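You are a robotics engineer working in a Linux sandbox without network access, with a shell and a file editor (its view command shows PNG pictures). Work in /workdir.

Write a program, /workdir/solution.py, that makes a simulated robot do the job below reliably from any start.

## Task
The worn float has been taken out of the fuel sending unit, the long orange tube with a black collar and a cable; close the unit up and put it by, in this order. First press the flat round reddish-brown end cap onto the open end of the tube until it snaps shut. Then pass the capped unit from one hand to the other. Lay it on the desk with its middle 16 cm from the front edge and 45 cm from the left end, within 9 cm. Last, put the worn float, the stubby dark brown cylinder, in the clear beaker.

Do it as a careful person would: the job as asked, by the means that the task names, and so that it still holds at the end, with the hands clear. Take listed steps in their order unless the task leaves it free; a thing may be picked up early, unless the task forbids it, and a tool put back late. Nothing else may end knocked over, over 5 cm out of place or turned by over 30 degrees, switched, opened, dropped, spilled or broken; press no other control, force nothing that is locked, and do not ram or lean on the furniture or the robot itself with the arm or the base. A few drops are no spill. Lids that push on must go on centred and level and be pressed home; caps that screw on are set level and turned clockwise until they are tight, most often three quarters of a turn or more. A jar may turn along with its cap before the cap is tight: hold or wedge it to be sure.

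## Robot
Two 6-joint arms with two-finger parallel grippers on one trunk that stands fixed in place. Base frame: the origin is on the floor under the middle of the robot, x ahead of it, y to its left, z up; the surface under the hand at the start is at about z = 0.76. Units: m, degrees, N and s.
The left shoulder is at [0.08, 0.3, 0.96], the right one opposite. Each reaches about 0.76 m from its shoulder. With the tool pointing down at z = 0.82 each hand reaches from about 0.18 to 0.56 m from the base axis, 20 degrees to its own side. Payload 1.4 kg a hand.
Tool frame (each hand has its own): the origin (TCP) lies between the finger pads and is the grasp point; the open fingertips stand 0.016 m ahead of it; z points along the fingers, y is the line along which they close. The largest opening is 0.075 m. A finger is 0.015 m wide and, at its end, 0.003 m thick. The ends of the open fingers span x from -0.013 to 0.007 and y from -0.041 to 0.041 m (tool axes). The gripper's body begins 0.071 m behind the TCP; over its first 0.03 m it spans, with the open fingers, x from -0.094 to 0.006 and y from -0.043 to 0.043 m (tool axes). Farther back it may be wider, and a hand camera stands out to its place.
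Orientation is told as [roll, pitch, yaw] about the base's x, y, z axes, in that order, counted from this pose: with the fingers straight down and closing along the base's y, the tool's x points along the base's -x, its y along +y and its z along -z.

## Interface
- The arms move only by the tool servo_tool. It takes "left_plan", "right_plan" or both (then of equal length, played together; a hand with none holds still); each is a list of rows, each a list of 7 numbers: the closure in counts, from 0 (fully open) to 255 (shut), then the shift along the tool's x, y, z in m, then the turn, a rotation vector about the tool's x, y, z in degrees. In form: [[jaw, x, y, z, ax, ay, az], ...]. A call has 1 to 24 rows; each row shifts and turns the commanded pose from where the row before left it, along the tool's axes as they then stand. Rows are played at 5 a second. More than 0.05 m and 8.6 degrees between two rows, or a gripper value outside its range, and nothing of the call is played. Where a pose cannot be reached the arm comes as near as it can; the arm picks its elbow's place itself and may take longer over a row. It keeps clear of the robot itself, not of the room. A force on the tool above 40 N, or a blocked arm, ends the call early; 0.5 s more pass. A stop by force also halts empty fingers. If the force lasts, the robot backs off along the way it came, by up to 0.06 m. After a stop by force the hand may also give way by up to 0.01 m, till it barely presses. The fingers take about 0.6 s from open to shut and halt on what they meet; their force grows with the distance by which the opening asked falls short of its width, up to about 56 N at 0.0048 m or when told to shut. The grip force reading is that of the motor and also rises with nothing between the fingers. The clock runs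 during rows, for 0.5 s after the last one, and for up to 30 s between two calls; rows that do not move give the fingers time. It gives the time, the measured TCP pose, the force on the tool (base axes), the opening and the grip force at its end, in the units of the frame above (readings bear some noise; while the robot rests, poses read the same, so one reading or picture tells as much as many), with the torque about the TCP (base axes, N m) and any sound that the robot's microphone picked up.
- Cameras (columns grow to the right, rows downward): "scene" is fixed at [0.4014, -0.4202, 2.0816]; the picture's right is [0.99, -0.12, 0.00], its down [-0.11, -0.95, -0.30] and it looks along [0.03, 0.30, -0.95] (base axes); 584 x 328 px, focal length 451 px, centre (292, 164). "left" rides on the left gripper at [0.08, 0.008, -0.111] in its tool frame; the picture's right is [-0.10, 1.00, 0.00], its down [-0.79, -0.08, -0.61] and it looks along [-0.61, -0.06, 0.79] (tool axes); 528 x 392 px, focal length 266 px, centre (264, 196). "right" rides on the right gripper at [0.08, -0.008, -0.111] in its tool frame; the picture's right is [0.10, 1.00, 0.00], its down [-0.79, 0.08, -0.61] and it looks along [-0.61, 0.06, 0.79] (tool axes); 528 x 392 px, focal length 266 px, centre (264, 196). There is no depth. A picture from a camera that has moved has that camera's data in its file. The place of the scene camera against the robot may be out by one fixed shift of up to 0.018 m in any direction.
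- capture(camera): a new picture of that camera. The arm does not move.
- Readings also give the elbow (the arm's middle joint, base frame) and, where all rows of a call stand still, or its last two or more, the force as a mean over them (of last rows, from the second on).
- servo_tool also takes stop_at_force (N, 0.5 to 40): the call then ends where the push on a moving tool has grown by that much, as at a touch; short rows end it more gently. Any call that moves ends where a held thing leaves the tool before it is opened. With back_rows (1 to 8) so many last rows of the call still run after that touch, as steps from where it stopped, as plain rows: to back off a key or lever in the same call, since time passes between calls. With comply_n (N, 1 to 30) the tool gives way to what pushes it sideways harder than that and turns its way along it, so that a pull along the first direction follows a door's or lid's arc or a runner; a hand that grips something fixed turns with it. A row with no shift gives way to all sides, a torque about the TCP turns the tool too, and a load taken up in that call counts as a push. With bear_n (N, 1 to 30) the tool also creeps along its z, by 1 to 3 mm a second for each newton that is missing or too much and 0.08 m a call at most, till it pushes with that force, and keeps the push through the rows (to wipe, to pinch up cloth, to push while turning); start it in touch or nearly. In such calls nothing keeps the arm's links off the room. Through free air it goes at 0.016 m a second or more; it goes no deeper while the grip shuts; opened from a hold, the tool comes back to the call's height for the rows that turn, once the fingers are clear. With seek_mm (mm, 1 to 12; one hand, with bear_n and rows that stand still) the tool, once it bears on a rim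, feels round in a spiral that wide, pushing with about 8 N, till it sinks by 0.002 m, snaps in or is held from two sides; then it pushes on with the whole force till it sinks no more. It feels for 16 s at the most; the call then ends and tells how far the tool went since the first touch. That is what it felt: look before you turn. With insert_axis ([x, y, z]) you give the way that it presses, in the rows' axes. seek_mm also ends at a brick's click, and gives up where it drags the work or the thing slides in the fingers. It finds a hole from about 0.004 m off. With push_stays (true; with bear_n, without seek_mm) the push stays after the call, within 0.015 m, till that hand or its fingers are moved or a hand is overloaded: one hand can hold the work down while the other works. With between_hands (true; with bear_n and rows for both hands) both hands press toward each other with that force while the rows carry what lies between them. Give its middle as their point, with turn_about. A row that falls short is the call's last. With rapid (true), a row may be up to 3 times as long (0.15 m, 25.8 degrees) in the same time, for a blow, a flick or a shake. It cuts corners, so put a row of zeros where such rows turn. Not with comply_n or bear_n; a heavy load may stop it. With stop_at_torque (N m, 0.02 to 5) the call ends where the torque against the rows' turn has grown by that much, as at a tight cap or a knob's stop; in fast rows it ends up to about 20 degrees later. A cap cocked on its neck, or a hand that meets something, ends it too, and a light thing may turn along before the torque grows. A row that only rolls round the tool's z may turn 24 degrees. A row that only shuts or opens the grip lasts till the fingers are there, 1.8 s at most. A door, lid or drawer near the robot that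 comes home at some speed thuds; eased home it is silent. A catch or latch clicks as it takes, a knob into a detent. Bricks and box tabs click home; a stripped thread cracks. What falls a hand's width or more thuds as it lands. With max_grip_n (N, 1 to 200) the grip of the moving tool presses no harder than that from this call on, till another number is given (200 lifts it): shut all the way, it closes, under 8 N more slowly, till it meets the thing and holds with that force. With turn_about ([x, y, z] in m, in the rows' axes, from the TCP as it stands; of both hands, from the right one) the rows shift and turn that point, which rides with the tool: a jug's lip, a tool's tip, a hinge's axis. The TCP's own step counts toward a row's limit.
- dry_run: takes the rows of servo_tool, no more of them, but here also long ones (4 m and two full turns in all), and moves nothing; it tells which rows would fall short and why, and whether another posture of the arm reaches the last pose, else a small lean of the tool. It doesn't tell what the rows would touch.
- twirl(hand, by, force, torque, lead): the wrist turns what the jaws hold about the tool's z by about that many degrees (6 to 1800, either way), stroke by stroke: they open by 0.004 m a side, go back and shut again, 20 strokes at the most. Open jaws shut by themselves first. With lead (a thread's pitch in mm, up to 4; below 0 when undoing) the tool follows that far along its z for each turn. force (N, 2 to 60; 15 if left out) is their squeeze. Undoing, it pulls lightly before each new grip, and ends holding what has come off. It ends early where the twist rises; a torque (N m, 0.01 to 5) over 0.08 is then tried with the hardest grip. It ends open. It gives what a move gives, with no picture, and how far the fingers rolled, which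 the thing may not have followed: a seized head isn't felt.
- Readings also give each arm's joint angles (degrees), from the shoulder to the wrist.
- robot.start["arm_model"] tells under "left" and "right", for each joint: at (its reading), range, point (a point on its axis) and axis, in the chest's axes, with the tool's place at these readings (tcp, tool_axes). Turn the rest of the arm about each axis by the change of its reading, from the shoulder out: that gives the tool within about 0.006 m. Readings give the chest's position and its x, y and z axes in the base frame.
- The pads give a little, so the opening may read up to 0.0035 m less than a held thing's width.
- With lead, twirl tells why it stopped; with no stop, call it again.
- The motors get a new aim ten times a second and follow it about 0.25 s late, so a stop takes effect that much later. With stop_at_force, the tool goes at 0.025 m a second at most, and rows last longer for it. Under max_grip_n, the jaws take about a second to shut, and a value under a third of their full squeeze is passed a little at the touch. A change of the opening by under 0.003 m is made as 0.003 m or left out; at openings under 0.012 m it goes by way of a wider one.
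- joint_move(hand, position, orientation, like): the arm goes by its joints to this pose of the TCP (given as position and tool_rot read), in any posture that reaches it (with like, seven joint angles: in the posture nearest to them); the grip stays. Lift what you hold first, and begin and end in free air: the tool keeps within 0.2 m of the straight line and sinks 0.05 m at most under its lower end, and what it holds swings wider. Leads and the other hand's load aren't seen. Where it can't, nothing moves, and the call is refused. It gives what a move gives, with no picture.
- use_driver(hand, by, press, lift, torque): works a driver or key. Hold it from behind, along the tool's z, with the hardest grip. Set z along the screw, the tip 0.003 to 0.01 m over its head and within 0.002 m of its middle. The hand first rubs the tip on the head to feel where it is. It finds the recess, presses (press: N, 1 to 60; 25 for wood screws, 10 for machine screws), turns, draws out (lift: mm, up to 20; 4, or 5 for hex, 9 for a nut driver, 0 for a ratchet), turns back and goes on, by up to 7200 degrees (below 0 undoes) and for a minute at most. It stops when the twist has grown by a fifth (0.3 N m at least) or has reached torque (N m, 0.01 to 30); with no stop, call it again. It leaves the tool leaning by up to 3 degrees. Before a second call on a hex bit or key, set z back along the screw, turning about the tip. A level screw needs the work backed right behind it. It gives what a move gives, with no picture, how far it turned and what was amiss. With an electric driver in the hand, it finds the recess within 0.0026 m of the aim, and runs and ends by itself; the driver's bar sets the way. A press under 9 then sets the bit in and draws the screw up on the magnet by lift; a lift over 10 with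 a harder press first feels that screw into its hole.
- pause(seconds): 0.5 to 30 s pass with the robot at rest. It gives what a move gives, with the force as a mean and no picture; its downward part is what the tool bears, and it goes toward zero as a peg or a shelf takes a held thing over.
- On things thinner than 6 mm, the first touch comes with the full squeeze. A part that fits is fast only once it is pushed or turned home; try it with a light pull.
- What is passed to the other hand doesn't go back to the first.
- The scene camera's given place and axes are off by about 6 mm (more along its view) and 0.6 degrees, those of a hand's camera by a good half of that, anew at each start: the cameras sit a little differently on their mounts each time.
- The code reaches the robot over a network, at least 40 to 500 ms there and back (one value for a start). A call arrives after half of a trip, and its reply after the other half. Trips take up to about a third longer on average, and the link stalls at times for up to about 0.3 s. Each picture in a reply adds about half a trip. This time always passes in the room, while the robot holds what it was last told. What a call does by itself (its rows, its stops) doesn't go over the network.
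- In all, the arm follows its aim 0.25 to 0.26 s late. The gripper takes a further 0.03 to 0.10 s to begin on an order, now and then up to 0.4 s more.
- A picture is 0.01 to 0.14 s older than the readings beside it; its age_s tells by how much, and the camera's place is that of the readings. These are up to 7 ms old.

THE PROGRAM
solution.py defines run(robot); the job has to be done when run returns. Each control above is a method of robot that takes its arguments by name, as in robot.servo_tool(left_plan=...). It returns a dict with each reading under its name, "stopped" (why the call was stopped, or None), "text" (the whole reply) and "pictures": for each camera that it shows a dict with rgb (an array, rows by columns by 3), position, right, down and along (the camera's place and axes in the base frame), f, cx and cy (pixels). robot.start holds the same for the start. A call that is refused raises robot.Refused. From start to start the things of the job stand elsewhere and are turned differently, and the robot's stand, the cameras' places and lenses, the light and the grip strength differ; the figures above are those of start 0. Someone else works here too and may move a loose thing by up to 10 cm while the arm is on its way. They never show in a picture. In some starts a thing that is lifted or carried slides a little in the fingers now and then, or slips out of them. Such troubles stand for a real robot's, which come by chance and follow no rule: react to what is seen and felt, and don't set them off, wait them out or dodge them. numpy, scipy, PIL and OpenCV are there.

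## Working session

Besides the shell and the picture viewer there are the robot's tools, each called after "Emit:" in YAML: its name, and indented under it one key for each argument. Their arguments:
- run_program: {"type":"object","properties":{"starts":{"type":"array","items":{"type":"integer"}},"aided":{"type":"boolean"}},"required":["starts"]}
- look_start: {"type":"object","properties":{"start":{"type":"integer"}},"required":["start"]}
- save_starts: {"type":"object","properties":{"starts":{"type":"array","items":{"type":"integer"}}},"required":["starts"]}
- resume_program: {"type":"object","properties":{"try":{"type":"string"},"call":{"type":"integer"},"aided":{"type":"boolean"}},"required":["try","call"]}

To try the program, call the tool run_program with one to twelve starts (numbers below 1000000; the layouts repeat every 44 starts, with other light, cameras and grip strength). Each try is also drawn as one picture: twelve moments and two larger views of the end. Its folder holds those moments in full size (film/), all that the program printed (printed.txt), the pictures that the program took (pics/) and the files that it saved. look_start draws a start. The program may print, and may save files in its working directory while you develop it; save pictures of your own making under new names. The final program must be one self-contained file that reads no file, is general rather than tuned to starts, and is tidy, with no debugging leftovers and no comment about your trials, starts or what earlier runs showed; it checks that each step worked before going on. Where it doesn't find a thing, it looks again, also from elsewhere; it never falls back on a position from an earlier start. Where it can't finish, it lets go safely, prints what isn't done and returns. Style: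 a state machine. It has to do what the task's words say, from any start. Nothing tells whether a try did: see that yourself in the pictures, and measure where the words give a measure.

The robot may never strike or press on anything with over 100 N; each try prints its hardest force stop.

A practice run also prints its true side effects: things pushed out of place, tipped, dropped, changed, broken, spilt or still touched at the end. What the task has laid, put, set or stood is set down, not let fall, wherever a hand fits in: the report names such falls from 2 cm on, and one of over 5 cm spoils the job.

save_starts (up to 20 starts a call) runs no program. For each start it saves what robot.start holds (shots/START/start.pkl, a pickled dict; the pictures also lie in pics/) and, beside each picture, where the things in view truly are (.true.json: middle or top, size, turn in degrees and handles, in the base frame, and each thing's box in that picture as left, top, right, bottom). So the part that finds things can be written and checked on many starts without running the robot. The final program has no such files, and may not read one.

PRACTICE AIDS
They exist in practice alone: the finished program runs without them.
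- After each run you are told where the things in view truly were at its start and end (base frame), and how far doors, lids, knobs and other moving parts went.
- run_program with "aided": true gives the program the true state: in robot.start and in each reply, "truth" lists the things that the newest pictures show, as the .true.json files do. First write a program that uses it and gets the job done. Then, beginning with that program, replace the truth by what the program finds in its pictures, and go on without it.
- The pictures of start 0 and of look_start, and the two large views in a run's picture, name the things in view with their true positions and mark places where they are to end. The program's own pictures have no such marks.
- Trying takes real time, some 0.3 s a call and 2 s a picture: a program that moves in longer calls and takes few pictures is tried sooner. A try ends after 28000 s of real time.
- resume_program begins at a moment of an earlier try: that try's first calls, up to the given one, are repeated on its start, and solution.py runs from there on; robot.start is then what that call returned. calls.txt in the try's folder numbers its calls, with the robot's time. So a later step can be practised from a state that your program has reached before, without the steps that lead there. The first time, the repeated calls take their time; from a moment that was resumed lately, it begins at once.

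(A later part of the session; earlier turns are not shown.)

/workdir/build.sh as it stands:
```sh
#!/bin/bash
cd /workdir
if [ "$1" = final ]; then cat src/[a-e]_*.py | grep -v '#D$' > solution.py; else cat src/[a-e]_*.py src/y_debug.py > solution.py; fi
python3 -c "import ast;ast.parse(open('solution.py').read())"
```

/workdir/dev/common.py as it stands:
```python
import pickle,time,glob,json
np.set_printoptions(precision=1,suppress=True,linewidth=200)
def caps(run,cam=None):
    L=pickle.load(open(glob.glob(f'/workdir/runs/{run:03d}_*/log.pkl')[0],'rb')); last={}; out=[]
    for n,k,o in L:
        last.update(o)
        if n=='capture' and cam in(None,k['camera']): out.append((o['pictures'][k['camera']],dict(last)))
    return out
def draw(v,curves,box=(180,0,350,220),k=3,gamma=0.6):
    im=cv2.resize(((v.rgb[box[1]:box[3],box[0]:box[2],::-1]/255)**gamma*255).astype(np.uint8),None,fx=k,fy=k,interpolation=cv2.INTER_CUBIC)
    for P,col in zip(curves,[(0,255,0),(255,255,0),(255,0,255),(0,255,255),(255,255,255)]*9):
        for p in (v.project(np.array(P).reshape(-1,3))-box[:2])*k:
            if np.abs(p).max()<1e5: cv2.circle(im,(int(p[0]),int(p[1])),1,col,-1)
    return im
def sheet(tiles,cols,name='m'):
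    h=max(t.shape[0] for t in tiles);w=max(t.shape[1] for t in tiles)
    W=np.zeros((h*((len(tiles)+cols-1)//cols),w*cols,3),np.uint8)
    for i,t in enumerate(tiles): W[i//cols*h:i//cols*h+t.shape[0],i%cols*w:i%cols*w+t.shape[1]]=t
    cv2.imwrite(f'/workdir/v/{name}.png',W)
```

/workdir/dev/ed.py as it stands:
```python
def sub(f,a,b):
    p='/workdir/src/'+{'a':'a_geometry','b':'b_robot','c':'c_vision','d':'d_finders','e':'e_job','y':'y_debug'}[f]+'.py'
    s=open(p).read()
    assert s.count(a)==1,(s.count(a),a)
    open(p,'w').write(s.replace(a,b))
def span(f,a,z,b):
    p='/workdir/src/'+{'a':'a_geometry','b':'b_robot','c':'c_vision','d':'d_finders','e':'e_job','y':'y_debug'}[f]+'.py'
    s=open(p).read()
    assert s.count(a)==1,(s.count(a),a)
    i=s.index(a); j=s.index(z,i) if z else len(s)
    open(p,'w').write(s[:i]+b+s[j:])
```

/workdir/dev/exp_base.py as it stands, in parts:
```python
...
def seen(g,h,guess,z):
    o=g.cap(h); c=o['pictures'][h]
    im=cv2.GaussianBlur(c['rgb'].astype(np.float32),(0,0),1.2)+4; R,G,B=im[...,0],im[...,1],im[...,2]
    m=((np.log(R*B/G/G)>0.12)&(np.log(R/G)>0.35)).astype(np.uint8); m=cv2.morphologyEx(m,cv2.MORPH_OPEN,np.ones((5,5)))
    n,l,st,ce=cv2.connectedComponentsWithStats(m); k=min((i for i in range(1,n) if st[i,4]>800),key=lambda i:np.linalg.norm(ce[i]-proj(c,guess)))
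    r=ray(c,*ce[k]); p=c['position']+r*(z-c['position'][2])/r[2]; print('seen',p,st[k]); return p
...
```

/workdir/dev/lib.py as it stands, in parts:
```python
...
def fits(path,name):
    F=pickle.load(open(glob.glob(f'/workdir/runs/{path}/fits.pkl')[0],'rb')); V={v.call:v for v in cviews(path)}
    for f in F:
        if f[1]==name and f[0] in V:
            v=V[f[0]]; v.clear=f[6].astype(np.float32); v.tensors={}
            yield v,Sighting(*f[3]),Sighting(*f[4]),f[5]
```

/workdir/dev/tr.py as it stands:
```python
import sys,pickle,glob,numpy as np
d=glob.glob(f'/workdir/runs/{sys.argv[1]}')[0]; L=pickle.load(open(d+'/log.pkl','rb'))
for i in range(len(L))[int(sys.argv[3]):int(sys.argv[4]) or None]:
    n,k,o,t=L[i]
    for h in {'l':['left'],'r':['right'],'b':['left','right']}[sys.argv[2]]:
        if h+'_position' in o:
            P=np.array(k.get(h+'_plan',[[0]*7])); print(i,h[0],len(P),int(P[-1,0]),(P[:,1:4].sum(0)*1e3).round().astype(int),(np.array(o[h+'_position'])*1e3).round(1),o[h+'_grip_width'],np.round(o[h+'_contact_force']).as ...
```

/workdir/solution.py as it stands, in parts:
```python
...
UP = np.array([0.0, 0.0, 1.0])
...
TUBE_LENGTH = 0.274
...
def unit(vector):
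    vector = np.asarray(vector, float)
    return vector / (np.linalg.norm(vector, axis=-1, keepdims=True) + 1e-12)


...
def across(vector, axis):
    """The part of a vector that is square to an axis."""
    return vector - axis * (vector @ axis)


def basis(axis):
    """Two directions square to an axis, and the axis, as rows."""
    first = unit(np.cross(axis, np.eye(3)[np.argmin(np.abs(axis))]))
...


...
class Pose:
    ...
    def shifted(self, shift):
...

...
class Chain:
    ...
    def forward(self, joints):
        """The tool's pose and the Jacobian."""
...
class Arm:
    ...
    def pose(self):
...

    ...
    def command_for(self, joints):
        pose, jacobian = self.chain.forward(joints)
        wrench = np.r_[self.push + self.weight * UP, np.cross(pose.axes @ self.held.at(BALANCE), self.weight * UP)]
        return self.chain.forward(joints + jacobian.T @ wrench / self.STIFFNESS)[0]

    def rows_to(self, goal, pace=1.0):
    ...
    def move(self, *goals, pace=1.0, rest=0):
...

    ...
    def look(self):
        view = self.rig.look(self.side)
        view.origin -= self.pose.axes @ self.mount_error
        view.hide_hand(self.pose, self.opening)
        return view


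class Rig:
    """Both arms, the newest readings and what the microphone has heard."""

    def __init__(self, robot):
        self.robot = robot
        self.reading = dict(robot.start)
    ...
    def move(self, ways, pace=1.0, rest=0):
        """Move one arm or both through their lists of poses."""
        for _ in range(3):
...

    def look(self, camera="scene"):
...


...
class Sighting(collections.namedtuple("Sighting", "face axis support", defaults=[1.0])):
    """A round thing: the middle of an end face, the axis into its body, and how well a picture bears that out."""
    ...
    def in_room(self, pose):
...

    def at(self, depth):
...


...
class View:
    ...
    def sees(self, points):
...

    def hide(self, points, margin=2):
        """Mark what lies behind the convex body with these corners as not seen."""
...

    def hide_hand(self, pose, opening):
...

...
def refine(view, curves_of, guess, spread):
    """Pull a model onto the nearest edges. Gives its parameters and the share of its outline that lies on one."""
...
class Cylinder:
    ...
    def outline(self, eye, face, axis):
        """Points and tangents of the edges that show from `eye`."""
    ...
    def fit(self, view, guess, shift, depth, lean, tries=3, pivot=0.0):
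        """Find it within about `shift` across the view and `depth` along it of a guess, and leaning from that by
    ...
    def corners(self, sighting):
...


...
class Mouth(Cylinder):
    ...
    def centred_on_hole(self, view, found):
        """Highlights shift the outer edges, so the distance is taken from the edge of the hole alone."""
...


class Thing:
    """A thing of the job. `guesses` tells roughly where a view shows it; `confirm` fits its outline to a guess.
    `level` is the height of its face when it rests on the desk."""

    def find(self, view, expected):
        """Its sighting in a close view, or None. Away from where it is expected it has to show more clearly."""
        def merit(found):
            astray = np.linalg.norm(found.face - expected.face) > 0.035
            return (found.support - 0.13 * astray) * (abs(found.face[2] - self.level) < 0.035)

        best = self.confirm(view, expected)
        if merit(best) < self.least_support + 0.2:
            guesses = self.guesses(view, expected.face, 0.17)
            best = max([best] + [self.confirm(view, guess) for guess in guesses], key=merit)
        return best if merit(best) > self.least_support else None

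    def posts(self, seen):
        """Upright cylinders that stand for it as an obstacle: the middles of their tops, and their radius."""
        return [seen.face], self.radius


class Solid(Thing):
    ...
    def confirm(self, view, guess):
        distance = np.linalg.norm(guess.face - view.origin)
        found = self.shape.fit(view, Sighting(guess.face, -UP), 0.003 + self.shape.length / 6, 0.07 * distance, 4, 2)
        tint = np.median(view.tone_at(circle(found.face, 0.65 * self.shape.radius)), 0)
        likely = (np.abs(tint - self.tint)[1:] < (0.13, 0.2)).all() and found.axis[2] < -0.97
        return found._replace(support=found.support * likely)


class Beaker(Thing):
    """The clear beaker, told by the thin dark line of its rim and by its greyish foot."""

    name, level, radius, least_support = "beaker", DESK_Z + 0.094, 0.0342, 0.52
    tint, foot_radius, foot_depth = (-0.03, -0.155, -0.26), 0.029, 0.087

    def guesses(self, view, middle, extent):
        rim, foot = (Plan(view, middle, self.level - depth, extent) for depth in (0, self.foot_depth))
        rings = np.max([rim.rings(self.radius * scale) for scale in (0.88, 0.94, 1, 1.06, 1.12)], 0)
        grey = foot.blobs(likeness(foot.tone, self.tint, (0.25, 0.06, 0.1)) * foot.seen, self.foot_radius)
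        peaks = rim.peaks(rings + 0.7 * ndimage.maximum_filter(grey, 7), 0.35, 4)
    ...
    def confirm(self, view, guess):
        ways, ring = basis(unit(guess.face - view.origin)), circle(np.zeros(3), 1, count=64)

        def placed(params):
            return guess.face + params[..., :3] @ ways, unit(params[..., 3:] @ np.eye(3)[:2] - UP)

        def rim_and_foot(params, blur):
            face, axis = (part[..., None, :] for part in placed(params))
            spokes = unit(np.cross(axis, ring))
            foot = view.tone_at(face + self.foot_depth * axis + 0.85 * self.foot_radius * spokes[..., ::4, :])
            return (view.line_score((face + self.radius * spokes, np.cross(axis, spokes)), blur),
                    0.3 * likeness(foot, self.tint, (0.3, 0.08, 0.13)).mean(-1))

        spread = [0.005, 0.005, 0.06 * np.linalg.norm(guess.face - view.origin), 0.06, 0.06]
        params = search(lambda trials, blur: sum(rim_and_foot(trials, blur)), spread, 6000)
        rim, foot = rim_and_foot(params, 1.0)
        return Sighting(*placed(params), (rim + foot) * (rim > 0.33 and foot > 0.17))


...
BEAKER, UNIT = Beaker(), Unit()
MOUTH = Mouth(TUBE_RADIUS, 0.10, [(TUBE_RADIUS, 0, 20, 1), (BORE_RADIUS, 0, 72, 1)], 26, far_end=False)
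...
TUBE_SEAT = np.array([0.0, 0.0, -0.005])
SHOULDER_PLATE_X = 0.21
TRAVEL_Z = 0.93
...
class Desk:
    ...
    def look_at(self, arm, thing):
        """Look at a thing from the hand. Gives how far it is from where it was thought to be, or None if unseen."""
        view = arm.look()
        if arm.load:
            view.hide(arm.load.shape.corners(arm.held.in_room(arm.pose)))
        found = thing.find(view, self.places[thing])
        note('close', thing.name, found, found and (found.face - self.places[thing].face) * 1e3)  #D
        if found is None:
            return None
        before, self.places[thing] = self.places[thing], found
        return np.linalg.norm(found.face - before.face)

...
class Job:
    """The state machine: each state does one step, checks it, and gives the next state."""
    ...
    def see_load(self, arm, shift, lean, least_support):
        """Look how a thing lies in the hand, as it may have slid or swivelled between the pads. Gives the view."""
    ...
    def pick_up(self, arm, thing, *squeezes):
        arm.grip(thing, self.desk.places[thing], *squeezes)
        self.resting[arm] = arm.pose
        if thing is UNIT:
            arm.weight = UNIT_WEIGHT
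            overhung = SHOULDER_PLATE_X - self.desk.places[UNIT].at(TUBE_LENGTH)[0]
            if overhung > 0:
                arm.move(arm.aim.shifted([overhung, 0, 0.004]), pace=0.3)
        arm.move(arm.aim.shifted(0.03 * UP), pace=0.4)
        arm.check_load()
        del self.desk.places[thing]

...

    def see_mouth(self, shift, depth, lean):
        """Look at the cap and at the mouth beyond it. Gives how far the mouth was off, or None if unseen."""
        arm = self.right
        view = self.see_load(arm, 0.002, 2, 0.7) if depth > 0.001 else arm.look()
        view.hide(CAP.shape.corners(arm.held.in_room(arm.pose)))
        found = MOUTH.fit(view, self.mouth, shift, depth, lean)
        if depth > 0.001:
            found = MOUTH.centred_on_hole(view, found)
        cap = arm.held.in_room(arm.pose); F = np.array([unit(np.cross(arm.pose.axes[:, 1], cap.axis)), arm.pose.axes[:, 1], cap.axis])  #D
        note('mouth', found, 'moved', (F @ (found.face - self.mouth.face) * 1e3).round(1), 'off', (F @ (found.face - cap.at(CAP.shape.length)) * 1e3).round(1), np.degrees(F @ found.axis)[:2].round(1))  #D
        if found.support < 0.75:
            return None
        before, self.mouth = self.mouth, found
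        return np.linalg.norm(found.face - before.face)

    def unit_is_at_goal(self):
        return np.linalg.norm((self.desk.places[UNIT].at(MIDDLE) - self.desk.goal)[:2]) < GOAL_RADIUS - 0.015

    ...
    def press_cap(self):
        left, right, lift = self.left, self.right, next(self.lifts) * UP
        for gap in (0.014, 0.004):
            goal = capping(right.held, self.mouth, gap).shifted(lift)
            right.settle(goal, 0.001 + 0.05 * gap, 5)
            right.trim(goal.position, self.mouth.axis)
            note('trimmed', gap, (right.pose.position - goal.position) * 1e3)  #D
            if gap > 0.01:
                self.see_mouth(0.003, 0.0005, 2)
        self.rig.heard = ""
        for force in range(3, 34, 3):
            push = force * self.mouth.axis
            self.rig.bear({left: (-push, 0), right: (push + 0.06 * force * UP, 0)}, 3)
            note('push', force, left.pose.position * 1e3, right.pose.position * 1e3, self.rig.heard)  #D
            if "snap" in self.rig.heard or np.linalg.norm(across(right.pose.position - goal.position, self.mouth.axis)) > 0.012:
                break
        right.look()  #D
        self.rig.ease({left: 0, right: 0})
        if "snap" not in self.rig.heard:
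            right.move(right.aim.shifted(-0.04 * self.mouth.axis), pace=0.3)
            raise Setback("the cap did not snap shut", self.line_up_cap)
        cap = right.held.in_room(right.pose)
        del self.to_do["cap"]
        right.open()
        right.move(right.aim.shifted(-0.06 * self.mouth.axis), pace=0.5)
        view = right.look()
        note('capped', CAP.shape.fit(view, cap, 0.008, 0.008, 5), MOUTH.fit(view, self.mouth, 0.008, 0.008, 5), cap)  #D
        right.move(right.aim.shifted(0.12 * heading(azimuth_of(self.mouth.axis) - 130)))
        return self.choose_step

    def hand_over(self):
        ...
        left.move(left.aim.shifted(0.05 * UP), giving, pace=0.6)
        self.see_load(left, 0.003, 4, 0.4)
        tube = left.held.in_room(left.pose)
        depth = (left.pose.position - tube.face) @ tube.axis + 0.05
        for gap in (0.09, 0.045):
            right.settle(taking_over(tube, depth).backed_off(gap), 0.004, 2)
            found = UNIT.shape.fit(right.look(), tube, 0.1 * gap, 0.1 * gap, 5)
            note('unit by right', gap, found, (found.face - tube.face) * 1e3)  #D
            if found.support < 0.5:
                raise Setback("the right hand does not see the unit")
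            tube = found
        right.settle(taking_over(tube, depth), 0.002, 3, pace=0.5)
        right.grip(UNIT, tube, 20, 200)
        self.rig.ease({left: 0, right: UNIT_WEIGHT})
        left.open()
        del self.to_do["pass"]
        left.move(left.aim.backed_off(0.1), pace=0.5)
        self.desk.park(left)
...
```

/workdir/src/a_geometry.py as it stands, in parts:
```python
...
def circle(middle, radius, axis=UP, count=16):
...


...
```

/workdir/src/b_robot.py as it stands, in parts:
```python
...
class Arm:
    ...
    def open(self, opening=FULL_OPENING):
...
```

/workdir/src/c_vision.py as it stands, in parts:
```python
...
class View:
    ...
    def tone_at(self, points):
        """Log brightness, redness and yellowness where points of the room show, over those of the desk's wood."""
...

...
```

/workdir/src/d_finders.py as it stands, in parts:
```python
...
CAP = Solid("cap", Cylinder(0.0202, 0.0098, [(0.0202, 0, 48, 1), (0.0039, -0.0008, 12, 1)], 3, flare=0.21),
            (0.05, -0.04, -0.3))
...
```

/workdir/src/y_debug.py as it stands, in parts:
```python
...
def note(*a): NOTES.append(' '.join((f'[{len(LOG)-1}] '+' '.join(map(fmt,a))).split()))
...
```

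```bash
cd /workdir && grep "close cap" runs/027_start9/notes.txt | cut -c1-110 | head -7; grep "by right\|in left" runs/027_start10/notes.txt | cut -c1-150; python3 dev/show.py 4 64 0 464 300 1 027_start9:12,14,194 027_start10:82,139 027_start14:161 027_start21:48
```

```text
[10] close cap <[429.9 -23.8 764.3] [-0.005 -0.066 -0.998] 0.93> [-15.1 -18.1 -5.5]
[12] close cap <[432.3 -19. 763.3] [-0.027 -0.064 -0.998] 0.85> [ 2.4 4.8 -0.9]
[14] close cap None None
[17] close cap <[429.5 -22.4 762.3] [-0.011 -0.055 -0.998] 0.84> [-2.8 -3.4 -1.1]
[19] close cap <[431.3 -19.2 761.1] [-0.04 -0.066 -0.997] 0.79> [ 1.8 3.3 -1.1]
[21] close cap None None
[24] close cap <[429.3 -21.3 761.9] [-0.014 -0.032 -0.999] 0.84> [-2. -2.1 0.7]
[38] unit in left 0.0429 <[-55.3 -0.1 7.1] [ 0.976 -0.002 -0.217] 0.75> was <[-53.8 0.5 8.2] [ 0.975 0.001 -0.221] 0.96>
[73] unit in left 0.0429 <[-56.8 -0.5 2.8] [ 0.995 0.005 -0.095] 0.61> was <[-55.3 -0.1 7.1] [ 0.976 -0.002 -0.217] 0.75>
[78] unit in left 0.0429 <[-56.1 -0.4 1.8] [ 0.997 0.005 -0.081] 0.63> was <[-56.8 -0.5 2.8] [ 0.995 0.005 -0.095] 0.61>
[80] unit by right 0.09 <[509.9 132.1 968.3] [-0.988 -0.134 -0.073] 0.66> [-6.7 8.2 13.7]
[82] unit by right 0.045 <[512.5 128.7 969.3] [-0.986 -0.155 -0.062] 0.49> [ 2.6 -3.4 1. ]
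[87] unit in left 0.0429 <[-56.7 -0.9 1.4] [ 0.997 0.007 -0.083] 0.61> was <[-56.1 -0.4 1.8] [ 0.997 0.005 -0.081] 0.63>
[92] unit in left 0.0429 <[-56.3 -0.7 1.9] [ 0.997 0.006 -0.082] 0.61> was <[-56.7 -0.9 1.4] [ 0.997 0.007 -0.083] 0.61>
[94] unit by right 0.09 <[507.3 128.7 980.2] [-0.989 -0.119 -0.086] 0.66> [-7.4 7.7 13.9]
[96] unit by right 0.045 <[510.3 129.8 980. ] [-0.985 -0.16 -0.07 ] 0.66> [ 3. 1.1 -0.2]Traceback (most recent call last):
  File "/workdir/dev/show.py", line 8, in <module>
    rgb=L[c][2]['pictures'][L[c][1]['camera']]['rgb'][y0:y1,x0:x1,::-1]/255
                            ~~~~~~~^^^^^^^^^^
KeyError: 'camera'
```

```bash
cd /workdir && sed -i "s/^        rgb=L\[c\]/        while L[c][0]!='capture': c-=1\n        rgb=L[c]/" dev/show.py; python3 dev/show.py 4 64 0 464 300 1 027_start9:12,14,194 027_start10:82,139 027_start14:159,161 027_start21:48; python3 dev/tr.py 027_start21 l 43 52; cat > dev/t13.py <<'EOF'
exec(open('/workdir/dev/lib.py').read())
for v,f,g,a in fits('027_start9','CAP'):
    if v.call in (12,14,21): print(v.call,f.axis,f.support,np.median(v.tone_at(circle(f.face, 0.65 * 0.02)), 0)-CAP.tint,v.wood)
EOF
python3 dev/t13.py
```

```text
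44 l 3 0 [ 2 -1 29] [283.1 455.5 787.8] 0.075 [-1  1  2] [-39  12 141  10  84   2]
45 l 1 255 [0 0 0] [282.  454.2 785.9] 0.0432 [-1  1  0] [-38  12 141   9  84   2]
46 l 1 255 [0 0 0] [281.9 454.4 785.9] 0.043 [-1  0  1] [-39  12 141   9  84   2]
47 l 10 255 [-78 -61  22] [284.4 448.6 781.4] 0.0426 [-33  -3   6] [-32  23 126  29  95   8]
48 l 3 255 [-10  -3 -29] [285.3 448.4 784.2] 0.0426 [-27   0 -18] [-32  23 125  29  95   8]
49 l 6 255 [-28 -10 -86] [280.4 451.1 784.1] 0.0426 [0 3 1] [-32  24 125  30  96   8]
50 l 1 0 [0 0 0] [279.3 451.6 784.4] 0.0426 [-2  0  0] [-32  24 125  31  97   8]
51 l 1 0 [0 0 0] [279.4 451.6 784.4] 0.0426 [-1  1  0] [-32  24 125  31  97   8]
12 [-0.027 -0.064 -0.998] 0.8541666666666666 [ 0.074 -0.049 -0.084] [4.191 0.489 0.633]
14 [-0.036 -0.06  -0.998] 0.8958333333333334 [-0.069 -0.155 -0.216] [4.221 0.49  0.637]
14 [-0.036 -0.06  -0.998] 0.8958333333333334 [-0.069 -0.155 -0.216] [4.221 0.49  0.637]
14 [ 0.047 -0.038 -0.998] 0.5301204819277109 [-0.199 -0.045  0.073] [4.221 0.49  0.637]
14 [ 0.007 -0.067 -0.998] 0.43478260869565216 [ 0.159 -0.071  0.022] [4.221 0.49  0.637]
21 [-0.032 -0.061 -0.998] 0.8645833333333334 [-0.086 -0.176 -0.216] [4.139 0.492 0.64 ]
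21 [-0.207 -0.019 -0.978] 0.6666666666666666 [-0.334 -0.039  0.103] [4.139 0.492 0.64 ]
21 [ 0.022 -0.069 -0.997] 0.42045454545454547 [ 0.117 -0.074  0.022] [4.139 0.492 0.64 ]
21 [-0.033 -0.062 -0.998] 0.8645833333333334 [-0.086 -0.176 -0.217] [4.139 0.492 0.64 ]
```

View /workdir/v/m.png

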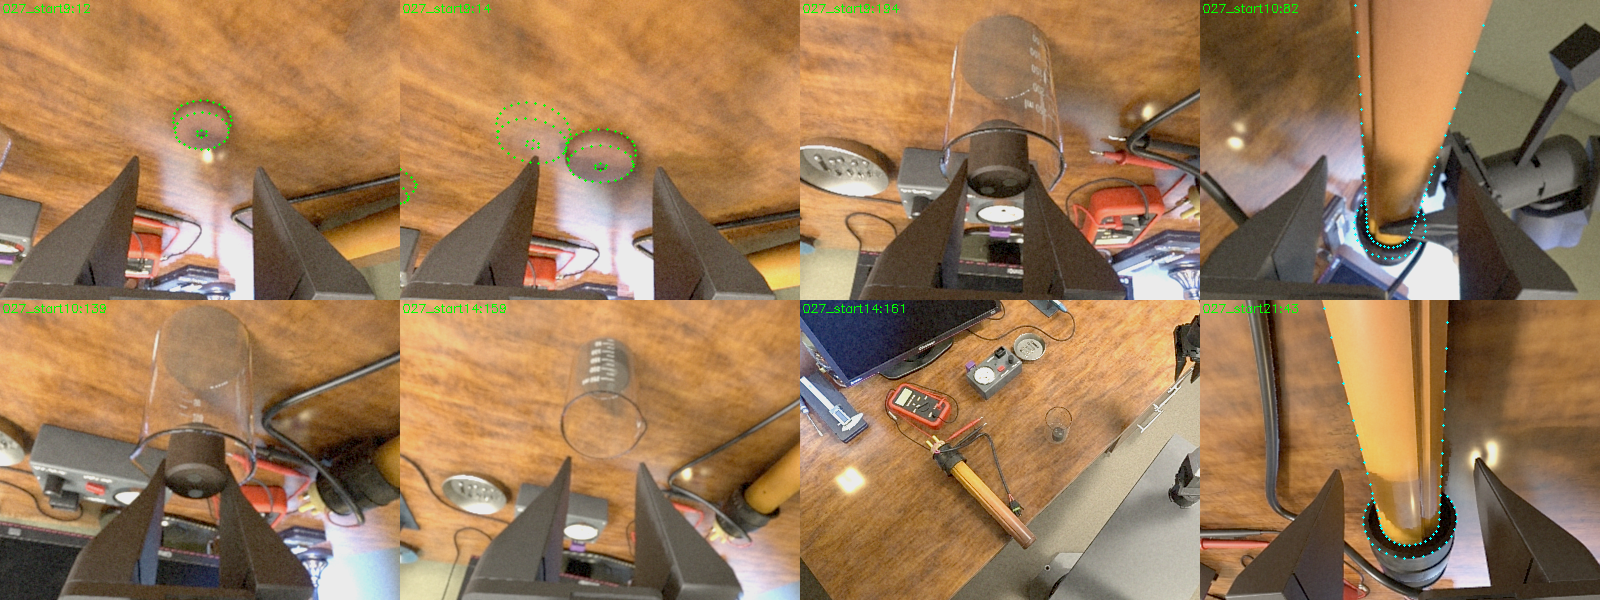

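```bash
cd /workdir && python3 - <<'EOF'
exec(open('/workdir/dev/ed.py').read())
span('d','        likely = (np.abs(tint','\n\nclass Beaker','''        off_colour = (np.abs(tint - self.tint)[1:] > (0.13, 0.2)).any()
        return found._replace(support=(found.support - 0.18 * off_colour) * (found.axis[2] < -0.98))
''')
sub('d','''        rim, foot = rim_and_foot(params, 1.0)
''','''        rim, foot = rim_and_foot(params, 1.0)
        rim /= max(view.sees(circle(placed(params)[0], self.radius)).mean() + 0.1, 0.65)
''')
sub('d','(rim + foot) * (rim > 0.33 and foot > 0.17)','(rim + foot) * (rim > 0.31 and foot > 0.17)')
sub('d','''

class Thing:''','''
    def tracked(self, view, guess):
        """Where it is when it can only have strayed a little, and only sideways."""
        ways = basis(guess.axis)[:2]

        def placed(params):
            return guess.face + params[..., :2] @ ways, unit(guess.axis + params[..., 2:] @ ways)

        params, support = refine(view, lambda trial: self.outline(view.origin, *placed(trial)), np.zeros(4),
                                 [0.003, 0.003, 0.02, 0.02])
        return Sighting(*placed(params), support)


class Thing:''')
sub('b','''        return self.chain.forward(joints + jacobian.T @ wrench / self.STIFFNESS)[0]
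''','''        bent = joints + jacobian.T @ wrench / self.STIFFNESS
        return self.chain.forward(np.clip(bent, self.chain.low + 0.03, self.chain.high - 0.03))[0]
''')
span('e','    def see_mouth(self','    def unit_is_at_goal','''    def see_mouth(self, doubt, lean):
        """Look at the cap and at the mouth beyond it. Gives how far the mouth was off, or None if unseen."""
        arm = self.right
        view = arm.masked(self.see_load(arm, 0.002, 2, 0.7))
        found = MOUTH.centred_on_hole(view, MOUTH.fit(view, self.mouth, doubt, doubt, lean))
        mouth_note(self, found)  #D
        if found.support < 0.75:
            return None
        before, self.mouth = self.mouth, found
        return np.linalg.norm(found.face - before.face)

''')
sub('b','''        view.hide_hand(self.pose, self.opening)
        return view
''','''        view.hide_hand(self.pose, self.opening)
        return view

    def masked(self, view):
        """The view with what the hand's load hides marked as unseen."""
        if self.load:
            view.hide(self.load.shape.corners(self.held.in_room(self.pose)))
        return view
''')
span('e','''        view = arm.look()
        if arm.load:''',"        note('close'",'''        found = thing.find(arm.masked(arm.look()), self.places[thing])
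''')
sub('e','''                self.see_mouth(0.003, 0.0005, 2)
''','''                found = MOUTH.tracked(right.masked(right.look()), self.mouth)
                mouth_note(self, found)  #D
                self.mouth = found if found.support > 0.65 else self.mouth
''')
sub('e','if found.support < 0.5:\n                raise','if found.support < 0.4:\n                raise')
span('e','            overhung = ','        arm.move(arm.aim.shifted(0.03','''            seen = self.desk.places[UNIT]
            covered = TUBE_LENGTH * (seen.at(np.linspace(0, TUBE_LENGTH))[:, 0] < SHOULDER_PLATE_X).mean()
            if covered:
                arm.move(arm.aim.shifted(-covered * across(seen.axis, UP)), pace=0.3)
''')
sub('e','SHOULDER_PLATE_X = 0.21','SHOULDER_PLATE_X = 0.19')
sub('e','''            note('push', force''','''            force == 6 and right.look()  #D
            note('push', force''')
open('/workdir/src/y_debug.py','a').write('''
def mouth_note(self,found):
    arm=self.right; cap = arm.held.in_room(arm.pose); F = np.array([unit(np.cross(arm.pose.axes[:, 1], cap.axis)), arm.pose.axes[:, 1], cap.axis])
    note('mouth', found, 'moved', (F @ (found.face - self.mouth.face) * 1e3).round(1), 'off', (F @ (found.face - cap.at(CAP.shape.length)) * 1e3).round(1), np.degrees(F @ found.axis)[:2].round(1))
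''')
EOF
./build.sh; cat > src/x_window.py <<'EOF'

SIGN=1
def _run(robot):
    job = Job(robot); state=job.survey
    def lifts():
        for l in (7,5.5,4.5,3.5,2.5,1.5,0.5,-0.5,-1.5,-2.5,-3.5,-4.5):
            note('LIFT',l*SIGN); yield l*SIGN/1e3
    job.lifts=lifts()
    while state and 'cap' in job.to_do:
        TAG[0] = state.__name__
        try: state=state()
        except Setback as s: note('SETBACK',s.reason); state=s.next_state
EOF
cat src/x_window.py >> solution.py
```

```text
(no output)
```

Emit:
run_program:
  starts: [9,11,14,17,7,21]

```text
start 9: the program crashed; ended at 54 s after 40 calls; force stops 0; side effects: sender is still touched; sender/cap is still touched; picture: runs/028_start9/film.png
truly, at the start (base frame, m): fuel sending unit middle [0.413, 0.247, 0.794], turned -152.0 degrees; desk front top [0.461, -0.258, 0.76], turned -83.0 degrees; old sender float middle [0.425, -0.183, 0.775], turned -126.0 degrees; lab beaker middle [0.556, -0.154, 0.807], turned -113.0 degrees; sender connector middle [0.321, 0.196, 0.767], turned 74.0 degrees; sender cable middle [0.484, 0.172, 0.782]; connector latch middle [0.305, 0.184, 0.767], turned to -0.0 degrees (shut 0.0, open 14.0); sender end cap middle [0.431, -0.01, 0.765], turned -83.0 degrees; fuse holder cap middle [0.698, -0.201, 0.821], turned -83.0 degrees; tester switch middle [0.693, -0.16, 0.814], turned to -10.0 degrees (shut -10.0, open 10.0); test probe middle [0.592, 0.022, 0.768], turned 115.0 degrees; one amp fuse middle [0.724, -0.266, 0.767], turned -88.0 degrees; five amp fuse middle [0.727, -0.29, 0.767], turned -78.0 degrees; fuse dish middle [0.727, -0.291, 0.77], turned -83.0 degrees; one amp fuse middle [0.73, -0.277, 0.767], turned -83.0 degrees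; smoked five amp fuse middle [0.73, -0.313, 0.767], turned -83.0 degrees
truly, at the end (base frame, m): fuel sending unit middle [0.463, 0.215, 0.879], turned 65.0 degrees; desk front top [0.461, -0.258, 0.76], turned -83.0 degrees; old sender float middle [0.425, -0.183, 0.775], turned -126.0 degrees; lab beaker middle [0.556, -0.154, 0.807], turned -113.0 degrees; sender end cap middle [0.331, 0.019, 1.028], turned -44.0 degrees; sender cable middle [0.555, 0.222, 0.79]; sender connector middle [0.466, 0.074, 0.769], turned 142.0 degrees; test probe middle [0.592, 0.022, 0.768], turned 115.0 degrees; test probe middle [0.619, 0.017, 0.768], turned 111.0 degrees; black lead plug middle [0.683, 0.073, 0.797], turned -63.0 degrees; red lead plug middle [0.705, 0.044, 0.797], turned -63.0 degrees; multimeter dial middle [0.735, 0.083, 0.801], turned to 0.0 degrees (shut 0.0, open 135.0); test lead middle [0.737, 0.097, 0.764]; multimeter middle [0.749, 0.09, 0.78], turned -63.0 degrees; test lead middle [0.757, 0.097, 0.766]; tester battery middle [0.757, -0.096, 0.796], turned -83.0 degrees
truly, parts that move: connector latch turns from 0 (shut) to 14 (open) degrees: -0 at the start, -0 to -0 on the way, -0 at the end; tester switch turns from -10 (shut) to 10 (open) degrees: -10 at the start, -10 to -10 on the way, -10 at the end; multimeter dial turns from 0 (shut) to 135 (open) degrees: 0 at the start, 0 to 0 on the way, 0 at the end
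Traceback (most recent call last):
  File "solution.py", line 1371, in run
    try: _run(Spy(robot))
         ~~~~^^^^^^^^^^^^
  File "solution.py", line 1395, in _run
    try: state=state()
               ~~~~~^^
  File "solution.py", line 1178, in line_up_cap
    if self.see_mouth(0.018, 0.018, 5.5) is not None:
       ~~~~~~~~~~~~~~^^^^^^^^^^^^^^^^^^^
TypeError: Job.see_mouth() takes 3 positional arguments but 4 were given

start 11: the program crashed; ended at 70 s after 42 calls; force stops 0; side effects: sender is still touched; sender/cap is still touched; picture: runs/028_start11/film.png
truly, at the start (base frame, m): fuel sending unit middle [0.503, 0.222, 0.794], turned -160.0 degrees; desk front top [0.48, -0.285, 0.76], turned -91.0 degrees; old sender float middle [0.396, -0.092, 0.775], turned 126.0 degrees; lab beaker middle [0.586, -0.28, 0.807], turned -57.0 degrees; sender connector middle [0.404, 0.184, 0.767], turned 66.0 degrees; connector latch middle [0.387, 0.175, 0.767], turned to -0.0 degrees (shut 0.0, open 14.0); sender cable middle [0.562, 0.138, 0.782]; sender end cap middle [0.484, -0.035, 0.765], turned -91.0 degrees; fuse holder cap middle [0.722, -0.261, 0.821], turned -91.0 degrees; tester switch middle [0.723, -0.22, 0.814], turned to -10.0 degrees (shut -10.0, open 10.0); fuse dish middle [0.738, -0.354, 0.77], turned -91.0 degrees; fuel gauge tester middle [0.752, -0.21, 0.795], turned -91.0 degrees; test probe middle [0.648, -0.026, 0.768], turned 107.0 degrees; test probe middle [0.674, -0.035, 0.768], turned 103.0 degrees; tester battery middle [0.795, -0.165, 0.796], turned -91.0 degrees
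truly, at the end (base frame, m): fuel sending unit middle [0.451, 0.212, 0.87], turned 71.0 degrees; desk front top [0.48, -0.285, 0.76], turned -91.0 degrees; old sender float middle [0.396, -0.092, 0.775], turned 126.0 degrees; lab beaker middle [0.586, -0.28, 0.807], turned -57.0 degrees; sender end cap middle [0.35, 0.017, 1.006], turned -51.0 degrees; sender cable middle [0.547, 0.212, 0.794]; sender connector middle [0.439, 0.079, 0.77], turned 132.0 degrees; test probe middle [0.648, -0.026, 0.768], turned 107.0 degrees; test probe middle [0.674, -0.035, 0.768], turned 103.0 degrees; red lead plug middle [0.763, -0.02, 0.797], turned -71.0 degrees; multimeter dial middle [0.799, 0.015, 0.801], turned to 0.0 degrees (shut 0.0, open 135.0); test lead middle [0.802, 0.029, 0.764]; multimeter middle [0.813, 0.02, 0.78], turned -71.0 degrees; test lead middle [0.822, 0.026, 0.766]
truly, parts that move: connector latch turns from 0 (shut) to 14 (open) degrees: -0 at the start, -0 to -0 on the way, -0 at the end; tester switch turns from -10 (shut) to 10 (open) degrees: -10 at the start, -10 to -10 on the way, -10 at the end; multimeter dial turns from 0 (shut) to 135 (open) degrees: 0 at the start, 0 to 0 on the way, 0 at the end; fuel gauge needle turns from 0 (shut) to 100 (open) degrees: -0 at the start, -0 to -0 on the way, -0 at the end
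Traceback (most recent call last):
  File "solution.py", line 1371, in run
    try: _run(Spy(robot))
         ~~~~^^^^^^^^^^^^
  File "solution.py", line 1395, in _run
    try: state=state()
               ~~~~~^^
  File "solution.py", line 1178, in line_up_cap
    if self.see_mouth(0.018, 0.018, 5.5) is not None:
       ~~~~~~~~~~~~~~^^^^^^^^^^^^^^^^^^^
TypeError: Job.see_mouth() takes 3 positional arguments but 4 were given

start 14: the program crashed; ended at 68 s after 44 calls; force stops 0; side effects: sender is still touched; sender/cap is still touched; picture: runs/028_start14/film.png
truly, at the start (base frame, m): fuel sending unit middle [0.486, 0.15, 0.794], turned -166.0 degrees; desk front top [0.414, -0.352, 0.76], turned -97.0 degrees; old sender float middle [0.355, -0.121, 0.775], turned -58.0 degrees; lab beaker middle [0.423, -0.272, 0.807], turned -75.0 degrees; sender connector middle [0.384, 0.122, 0.767], turned 60.0 degrees; connector latch middle [0.366, 0.114, 0.767], turned to -0.0 degrees (shut 0.0, open 14.0); sender end cap middle [0.442, -0.104, 0.765], turned -97.0 degrees; fuse holder cap middle [0.657, -0.352, 0.821], turned -97.0 degrees; fuel gauge tester middle [0.692, -0.304, 0.795], turned -97.0 degrees; sender cable middle [0.537, 0.06, 0.782]; test probe middle [0.606, -0.111, 0.768], turned 101.0 degrees; test probe middle [0.631, -0.122, 0.768], turned 97.0 degrees; fuse dish middle [0.664, -0.447, 0.77], turned -97.0 degrees; tester battery middle [0.739, -0.264, 0.796], turned -97.0 degrees; red lead plug middle [0.721, -0.116, 0.797], turned -77.0 degrees; black lead plug middle [0.707, -0.082, 0.797], turned -77.0 degrees
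truly, at the end (base frame, m): fuel sending unit middle [0.464, 0.213, 0.875], turned 61.0 degrees; desk front top [0.414, -0.352, 0.76], turned -97.0 degrees; lab beaker middle [0.423, -0.272, 0.807], turned -75.0 degrees; sender end cap middle [0.357, 0.012, 0.995], turned -53.0 degrees; sender cable middle [0.554, 0.222, 0.787]; test probe middle [0.606, -0.111, 0.768], turned 101.0 degrees; test probe middle [0.631, -0.122, 0.768], turned 97.0 degrees; red lead plug middle [0.721, -0.116, 0.797], turned -77.0 degrees; multimeter dial middle [0.76, -0.085, 0.801], turned to 0.0 degrees (shut 0.0, open 135.0); test lead middle [0.765, -0.072, 0.764]; multimeter middle [0.775, -0.081, 0.78], turned -77.0 degrees; test lead middle [0.785, -0.076, 0.766]
truly, parts that move: connector latch turns from 0 (shut) to 14 (open) degrees: -0 at the start, -0 to -0 on the way, -0 at the end; multimeter dial turns from 0 (shut) to 135 (open) degrees: 0 at the start, 0 to 0 on the way, 0 at the end; fuel gauge needle turns from 0 (shut) to 100 (open) degrees: -0 at the start, -0 to -0 on the way, -0 at the end; tester switch turns from -10 (shut) to 10 (open) degrees: -10 at the start, -10 to -10 on the way, -10 at the end
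Traceback (most recent call last):
  File "solution.py", line 1371, in run
    try: _run(Spy(robot))
         ~~~~^^^^^^^^^^^^
  File "solution.py", line 1395, in _run
    try: state=state()
               ~~~~~^^
  File "solution.py", line 1178, in line_up_cap
    if self.see_mouth(0.018, 0.018, 5.5) is not None:
       ~~~~~~~~~~~~~~^^^^^^^^^^^^^^^^^^^
TypeError: Job.see_mouth() takes 3 positional arguments but 4 were given

start 17: the program crashed; ended at 63 s after 43 calls; force stops 0; side effects: sender is still touched; sender/cap is still touched; picture: runs/028_start17/film.png
truly, at the start (base frame, m): fuel sending unit middle [0.429, 0.291, 0.794], turned -154.0 degrees; desk front top [0.459, -0.216, 0.76], turned -85.0 degrees; old sender float middle [0.479, -0.117, 0.775], turned -38.0 degrees; lab beaker middle [0.479, -0.213, 0.807], turned -63.0 degrees; sender connector middle [0.335, 0.242, 0.767], turned 72.0 degrees; connector latch middle [0.319, 0.232, 0.767], turned to -0.0 degrees (shut 0.0, open 14.0); sender cable middle [0.497, 0.213, 0.782]; sender end cap middle [0.438, 0.033, 0.765], turned -85.0 degrees; test probe middle [0.6, 0.06, 0.768], turned 113.0 degrees; fuse holder cap middle [0.698, -0.166, 0.821], turned -85.0 degrees; five amp fuse middle [0.724, -0.256, 0.767], turned -80.0 degrees; fuse dish middle [0.724, -0.258, 0.77], turned -85.0 degrees; test probe middle [0.626, 0.053, 0.768], turned 109.0 degrees; one amp fuse middle [0.722, -0.232, 0.767], turned -90.0 degrees; tester switch middle [0.695, -0.126, 0.814], turned to -10.0 degrees (shut -10.0, open 10.0); fifteen amp fuse middle [0.729, -0.268, 0.767], turned -90.0 degrees
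truly, at the end (base frame, m): fuel sending unit middle [0.461, 0.212, 0.872], turned 61.0 degrees; desk front top [0.459, -0.216, 0.76], turned -85.0 degrees; old sender float middle [0.479, -0.117, 0.775], turned -38.0 degrees; lab beaker middle [0.479, -0.213, 0.807], turned -63.0 degrees; sender end cap middle [0.354, 0.013, 0.999], turned -54.0 degrees; sender cable middle [0.553, 0.219, 0.787]; sender connector middle [0.461, 0.073, 0.769], turned 141.0 degrees; test probe middle [0.6, 0.06, 0.768], turned 113.0 degrees; test probe middle [0.626, 0.053, 0.768], turned 109.0 degrees; black lead plug middle [0.692, 0.108, 0.797], turned -65.0 degrees; red lead plug middle [0.713, 0.078, 0.797], turned -65.0 degrees; multimeter dial middle [0.745, 0.116, 0.801], turned to 0.0 degrees (shut 0.0, open 135.0); test lead middle [0.747, 0.13, 0.764]; multimeter middle [0.758, 0.122, 0.78], turned -65.0 degrees; test lead middle [0.767, 0.129, 0.766]; caliper slider middle [0.864, 0.313, 0.794], slid to 0.0 (shut 0.0, open 0.15)
truly, parts that move: connector latch turns from 0 (shut) to 14 (open) degrees: -0 at the start, -0 to -0 on the way, -0 at the end; tester switch turns from -10 (shut) to 10 (open) degrees: -10 at the start, -10 to -10 on the way, -10 at the end; fuel gauge needle turns from 0 (shut) to 100 (open) degrees: -0 at the start, -0 to -0 on the way, -0 at the end; multimeter dial turns from 0 (shut) to 135 (open) degrees: 0 at the start, 0 to 0 on the way, 0 at the end; caliper slider slides from 0 (shut) to 150 (open) mm: 0 at the start, 0 to 0 on the way, 0 at the end
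Traceback (most recent call last):
  File "solution.py", line 1371, in run
    try: _run(Spy(robot))
         ~~~~^^^^^^^^^^^^
  File "solution.py", line 1395, in _run
    try: state=state()
               ~~~~~^^
  File "solution.py", line 1178, in line_up_cap
    if self.see_mouth(0.018, 0.018, 5.5) is not None:
       ~~~~~~~~~~~~~~^^^^^^^^^^^^^^^^^^^
TypeError: Job.see_mouth() takes 3 positional arguments but 4 were given

start 7: the program crashed; ended at 68 s after 41 calls; force stops 0; side effects: sender is still touched; sender/cap is still touched; picture: runs/028_start7/film.png
truly, at the start (base frame, m): fuel sending unit middle [0.414, 0.185, 0.794], turned -156.0 degrees; desk front top [0.431, -0.322, 0.76], turned -86.0 degrees; old sender float middle [0.367, -0.228, 0.775], turned -114.0 degrees; lab beaker middle [0.459, -0.217, 0.807], turned 136.0 degrees; sender connector middle [0.318, 0.139, 0.767], turned 70.0 degrees; connector latch middle [0.302, 0.128, 0.767], turned to -0.0 degrees (shut 0.0, open 14.0); sender cable middle [0.479, 0.105, 0.782]; sender end cap middle [0.416, -0.073, 0.765], turned -86.0 degrees; fuse holder cap middle [0.671, -0.279, 0.821], turned -86.0 degrees; tester switch middle [0.669, -0.239, 0.814], turned to -10.0 degrees (shut -10.0, open 10.0); fuel gauge tester middle [0.696, -0.226, 0.795], turned -86.0 degrees; fuse dish middle [0.695, -0.371, 0.77], turned -86.0 degrees; test probe middle [0.578, -0.051, 0.768], turned 111.0 degrees; test probe middle [0.605, -0.058, 0.768], turned 107.0 degrees; tester battery middle [0.736, -0.178, 0.796], turned -86.0 degrees; red lead plug middle [0.692, -0.035, 0.797], turned -66.0 degrees
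truly, at the end (base frame, m): fuel sending unit middle [0.462, 0.218, 0.881], turned 67.0 degrees; desk front top [0.431, -0.322, 0.76], turned -86.0 degrees; old sender float middle [0.367, -0.228, 0.775], turned -114.0 degrees; lab beaker middle [0.459, -0.217, 0.807], turned 136.0 degrees; sender end cap middle [0.343, 0.017, 1.017], turned -45.0 degrees; sender cable middle [0.555, 0.218, 0.793]; sender connector middle [0.457, 0.077, 0.769], turned 137.0 degrees; test probe middle [0.578, -0.051, 0.768], turned 111.0 degrees; test probe middle [0.605, -0.058, 0.768], turned 107.0 degrees; multimeter dial middle [0.725, 0.002, 0.801], turned to 0.0 degrees (shut 0.0, open 135.0); test lead middle [0.727, 0.016, 0.764]; multimeter middle [0.739, 0.008, 0.78], turned -66.0 degrees; test lead middle [0.748, 0.015, 0.766]; caliper slider middle [0.849, 0.196, 0.794], slid to 0.0 (shut 0.0, open 0.15); digital caliper middle [0.921, 0.196, 0.788], turned 7.0 degrees; caliper case lid middle [0.913, 0.203, 0.783], turned to -0.0 degrees (shut 0.0, open 115.0)
truly, parts that move: connector latch turns from 0 (shut) to 14 (open) degrees: -0 at the start, -0 to -0 on the way, -0 at the end; tester switch turns from -10 (shut) to 10 (open) degrees: -10 at the start, -10 to -10 on the way, -10 at the end; multimeter dial turns from 0 (shut) to 135 (open) degrees: 0 at the start, 0 to 0 on the way, 0 at the end; caliper slider slides from 0 (shut) to 150 (open) mm: 0 at the start, 0 to 0 on the way, 0 at the end; caliper case lid turns from 0 (shut) to 115 (open) degrees: -0 at the start, -0 to -0 on the way, -0 at the end
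Traceback (most recent call last):
  File "solution.py", line 1371, in run
    try: _run(Spy(robot))
         ~~~~^^^^^^^^^^^^
  File "solution.py", line 1395, in _run
    try: state=state()
               ~~~~~^^
  File "solution.py", line 1178, in line_up_cap
    if self.see_mouth(0.018, 0.018, 5.5) is not None:
       ~~~~~~~~~~~~~~^^^^^^^^^^^^^^^^^^^
TypeError: Job.see_mouth() takes 3 positional arguments but 4 were given

start 21: the program ran to its end; ended at 70 s after 52 calls; force stops 1, the hardest at 40 N; side effects: sender is still touched; sender/cap is still touched; sender cable is still touched; picture: runs/028_start21/film.png
truly, at the start (base frame, m): fuel sending unit middle [0.258, 0.427, 0.794], turned -128.0 degrees; desk front top [0.575, 0.03, 0.76], turned -50.0 degrees; old sender float middle [0.47, 0.257, 0.775], turned 138.0 degrees; lab beaker middle [0.434, 0.085, 0.807], turned 71.0 degrees; sender cable middle [0.357, 0.403, 0.782]; sender end cap middle [0.413, 0.22, 0.765], turned -50.0 degrees; test probe middle [0.53, 0.335, 0.768], turned 148.0 degrees; test probe middle [0.555, 0.345, 0.768], turned 144.0 degrees; keyboard middle [0.483, 0.215, 0.669], turned -49.0 degrees; black lead plug middle [0.577, 0.428, 0.797], turned -30.0 degrees; red lead plug middle [0.612, 0.416, 0.797], turned -30.0 degrees; multimeter dial middle [0.616, 0.465, 0.801], turned to 0.0 degrees (shut 0.0, open 135.0); keyboard tray middle [0.565, 0.179, 0.648], slid to 0.0 (shut 0.0, open 0.28); test lead middle [0.609, 0.478, 0.764]; multimeter middle [0.623, 0.478, 0.78], turned -30.0 degrees; test lead middle [0.626, 0.489, 0.766]
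truly, at the end (base frame, m): fuel sending unit middle [0.258, 0.427, 0.794], turned 148.0 degrees; desk front top [0.575, 0.03, 0.76], turned -50.0 degrees; old sender float middle [0.47, 0.257, 0.775], turned 138.0 degrees; lab beaker middle [0.434, 0.085, 0.807], turned 71.0 degrees; sender end cap middle [0.426, -0.21, 0.909], turned -77.0 degrees; sender cable middle [0.356, 0.409, 0.781]; sender connector middle [0.21, 0.332, 0.768], turned 110.0 degrees; test probe middle [0.53, 0.335, 0.768], turned 148.0 degrees; test probe middle [0.555, 0.345, 0.768], turned 144.0 degrees; red lead plug middle [0.612, 0.416, 0.797], turned -30.0 degrees; test lead middle [0.609, 0.478, 0.764]; multimeter dial middle [0.616, 0.465, 0.801], turned to 0.0 degrees (shut 0.0, open 135.0); multimeter middle [0.623, 0.478, 0.78], turned -30.0 degrees; test lead middle [0.626, 0.489, 0.766]; keyboard tray middle [0.565, 0.179, 0.648], slid to 0.0 (shut 0.0, open 0.28)
truly, parts that move: multimeter dial turns from 0 (shut) to 135 (open) degrees: 0 at the start, 0 to 0 on the way, 0 at the end; keyboard tray slides from 0 (shut) to 280 (open) mm: 0 at the start, 0 to 0 on the way, 0 at the end; caliper slider slides from 0 (shut) to 150 (open) mm: 0 at the start, 0 to 0 on the way, 0 at the end; tester switch turns from -10 (shut) to 10 (open) degrees: -10 at the start, -10 to -10 on the way, -10 at the end
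```

```bash
cd /workdir && sed -i 's/^SIGN=1/SIGN=-1/' solution.py
```

```text
(no output)
```

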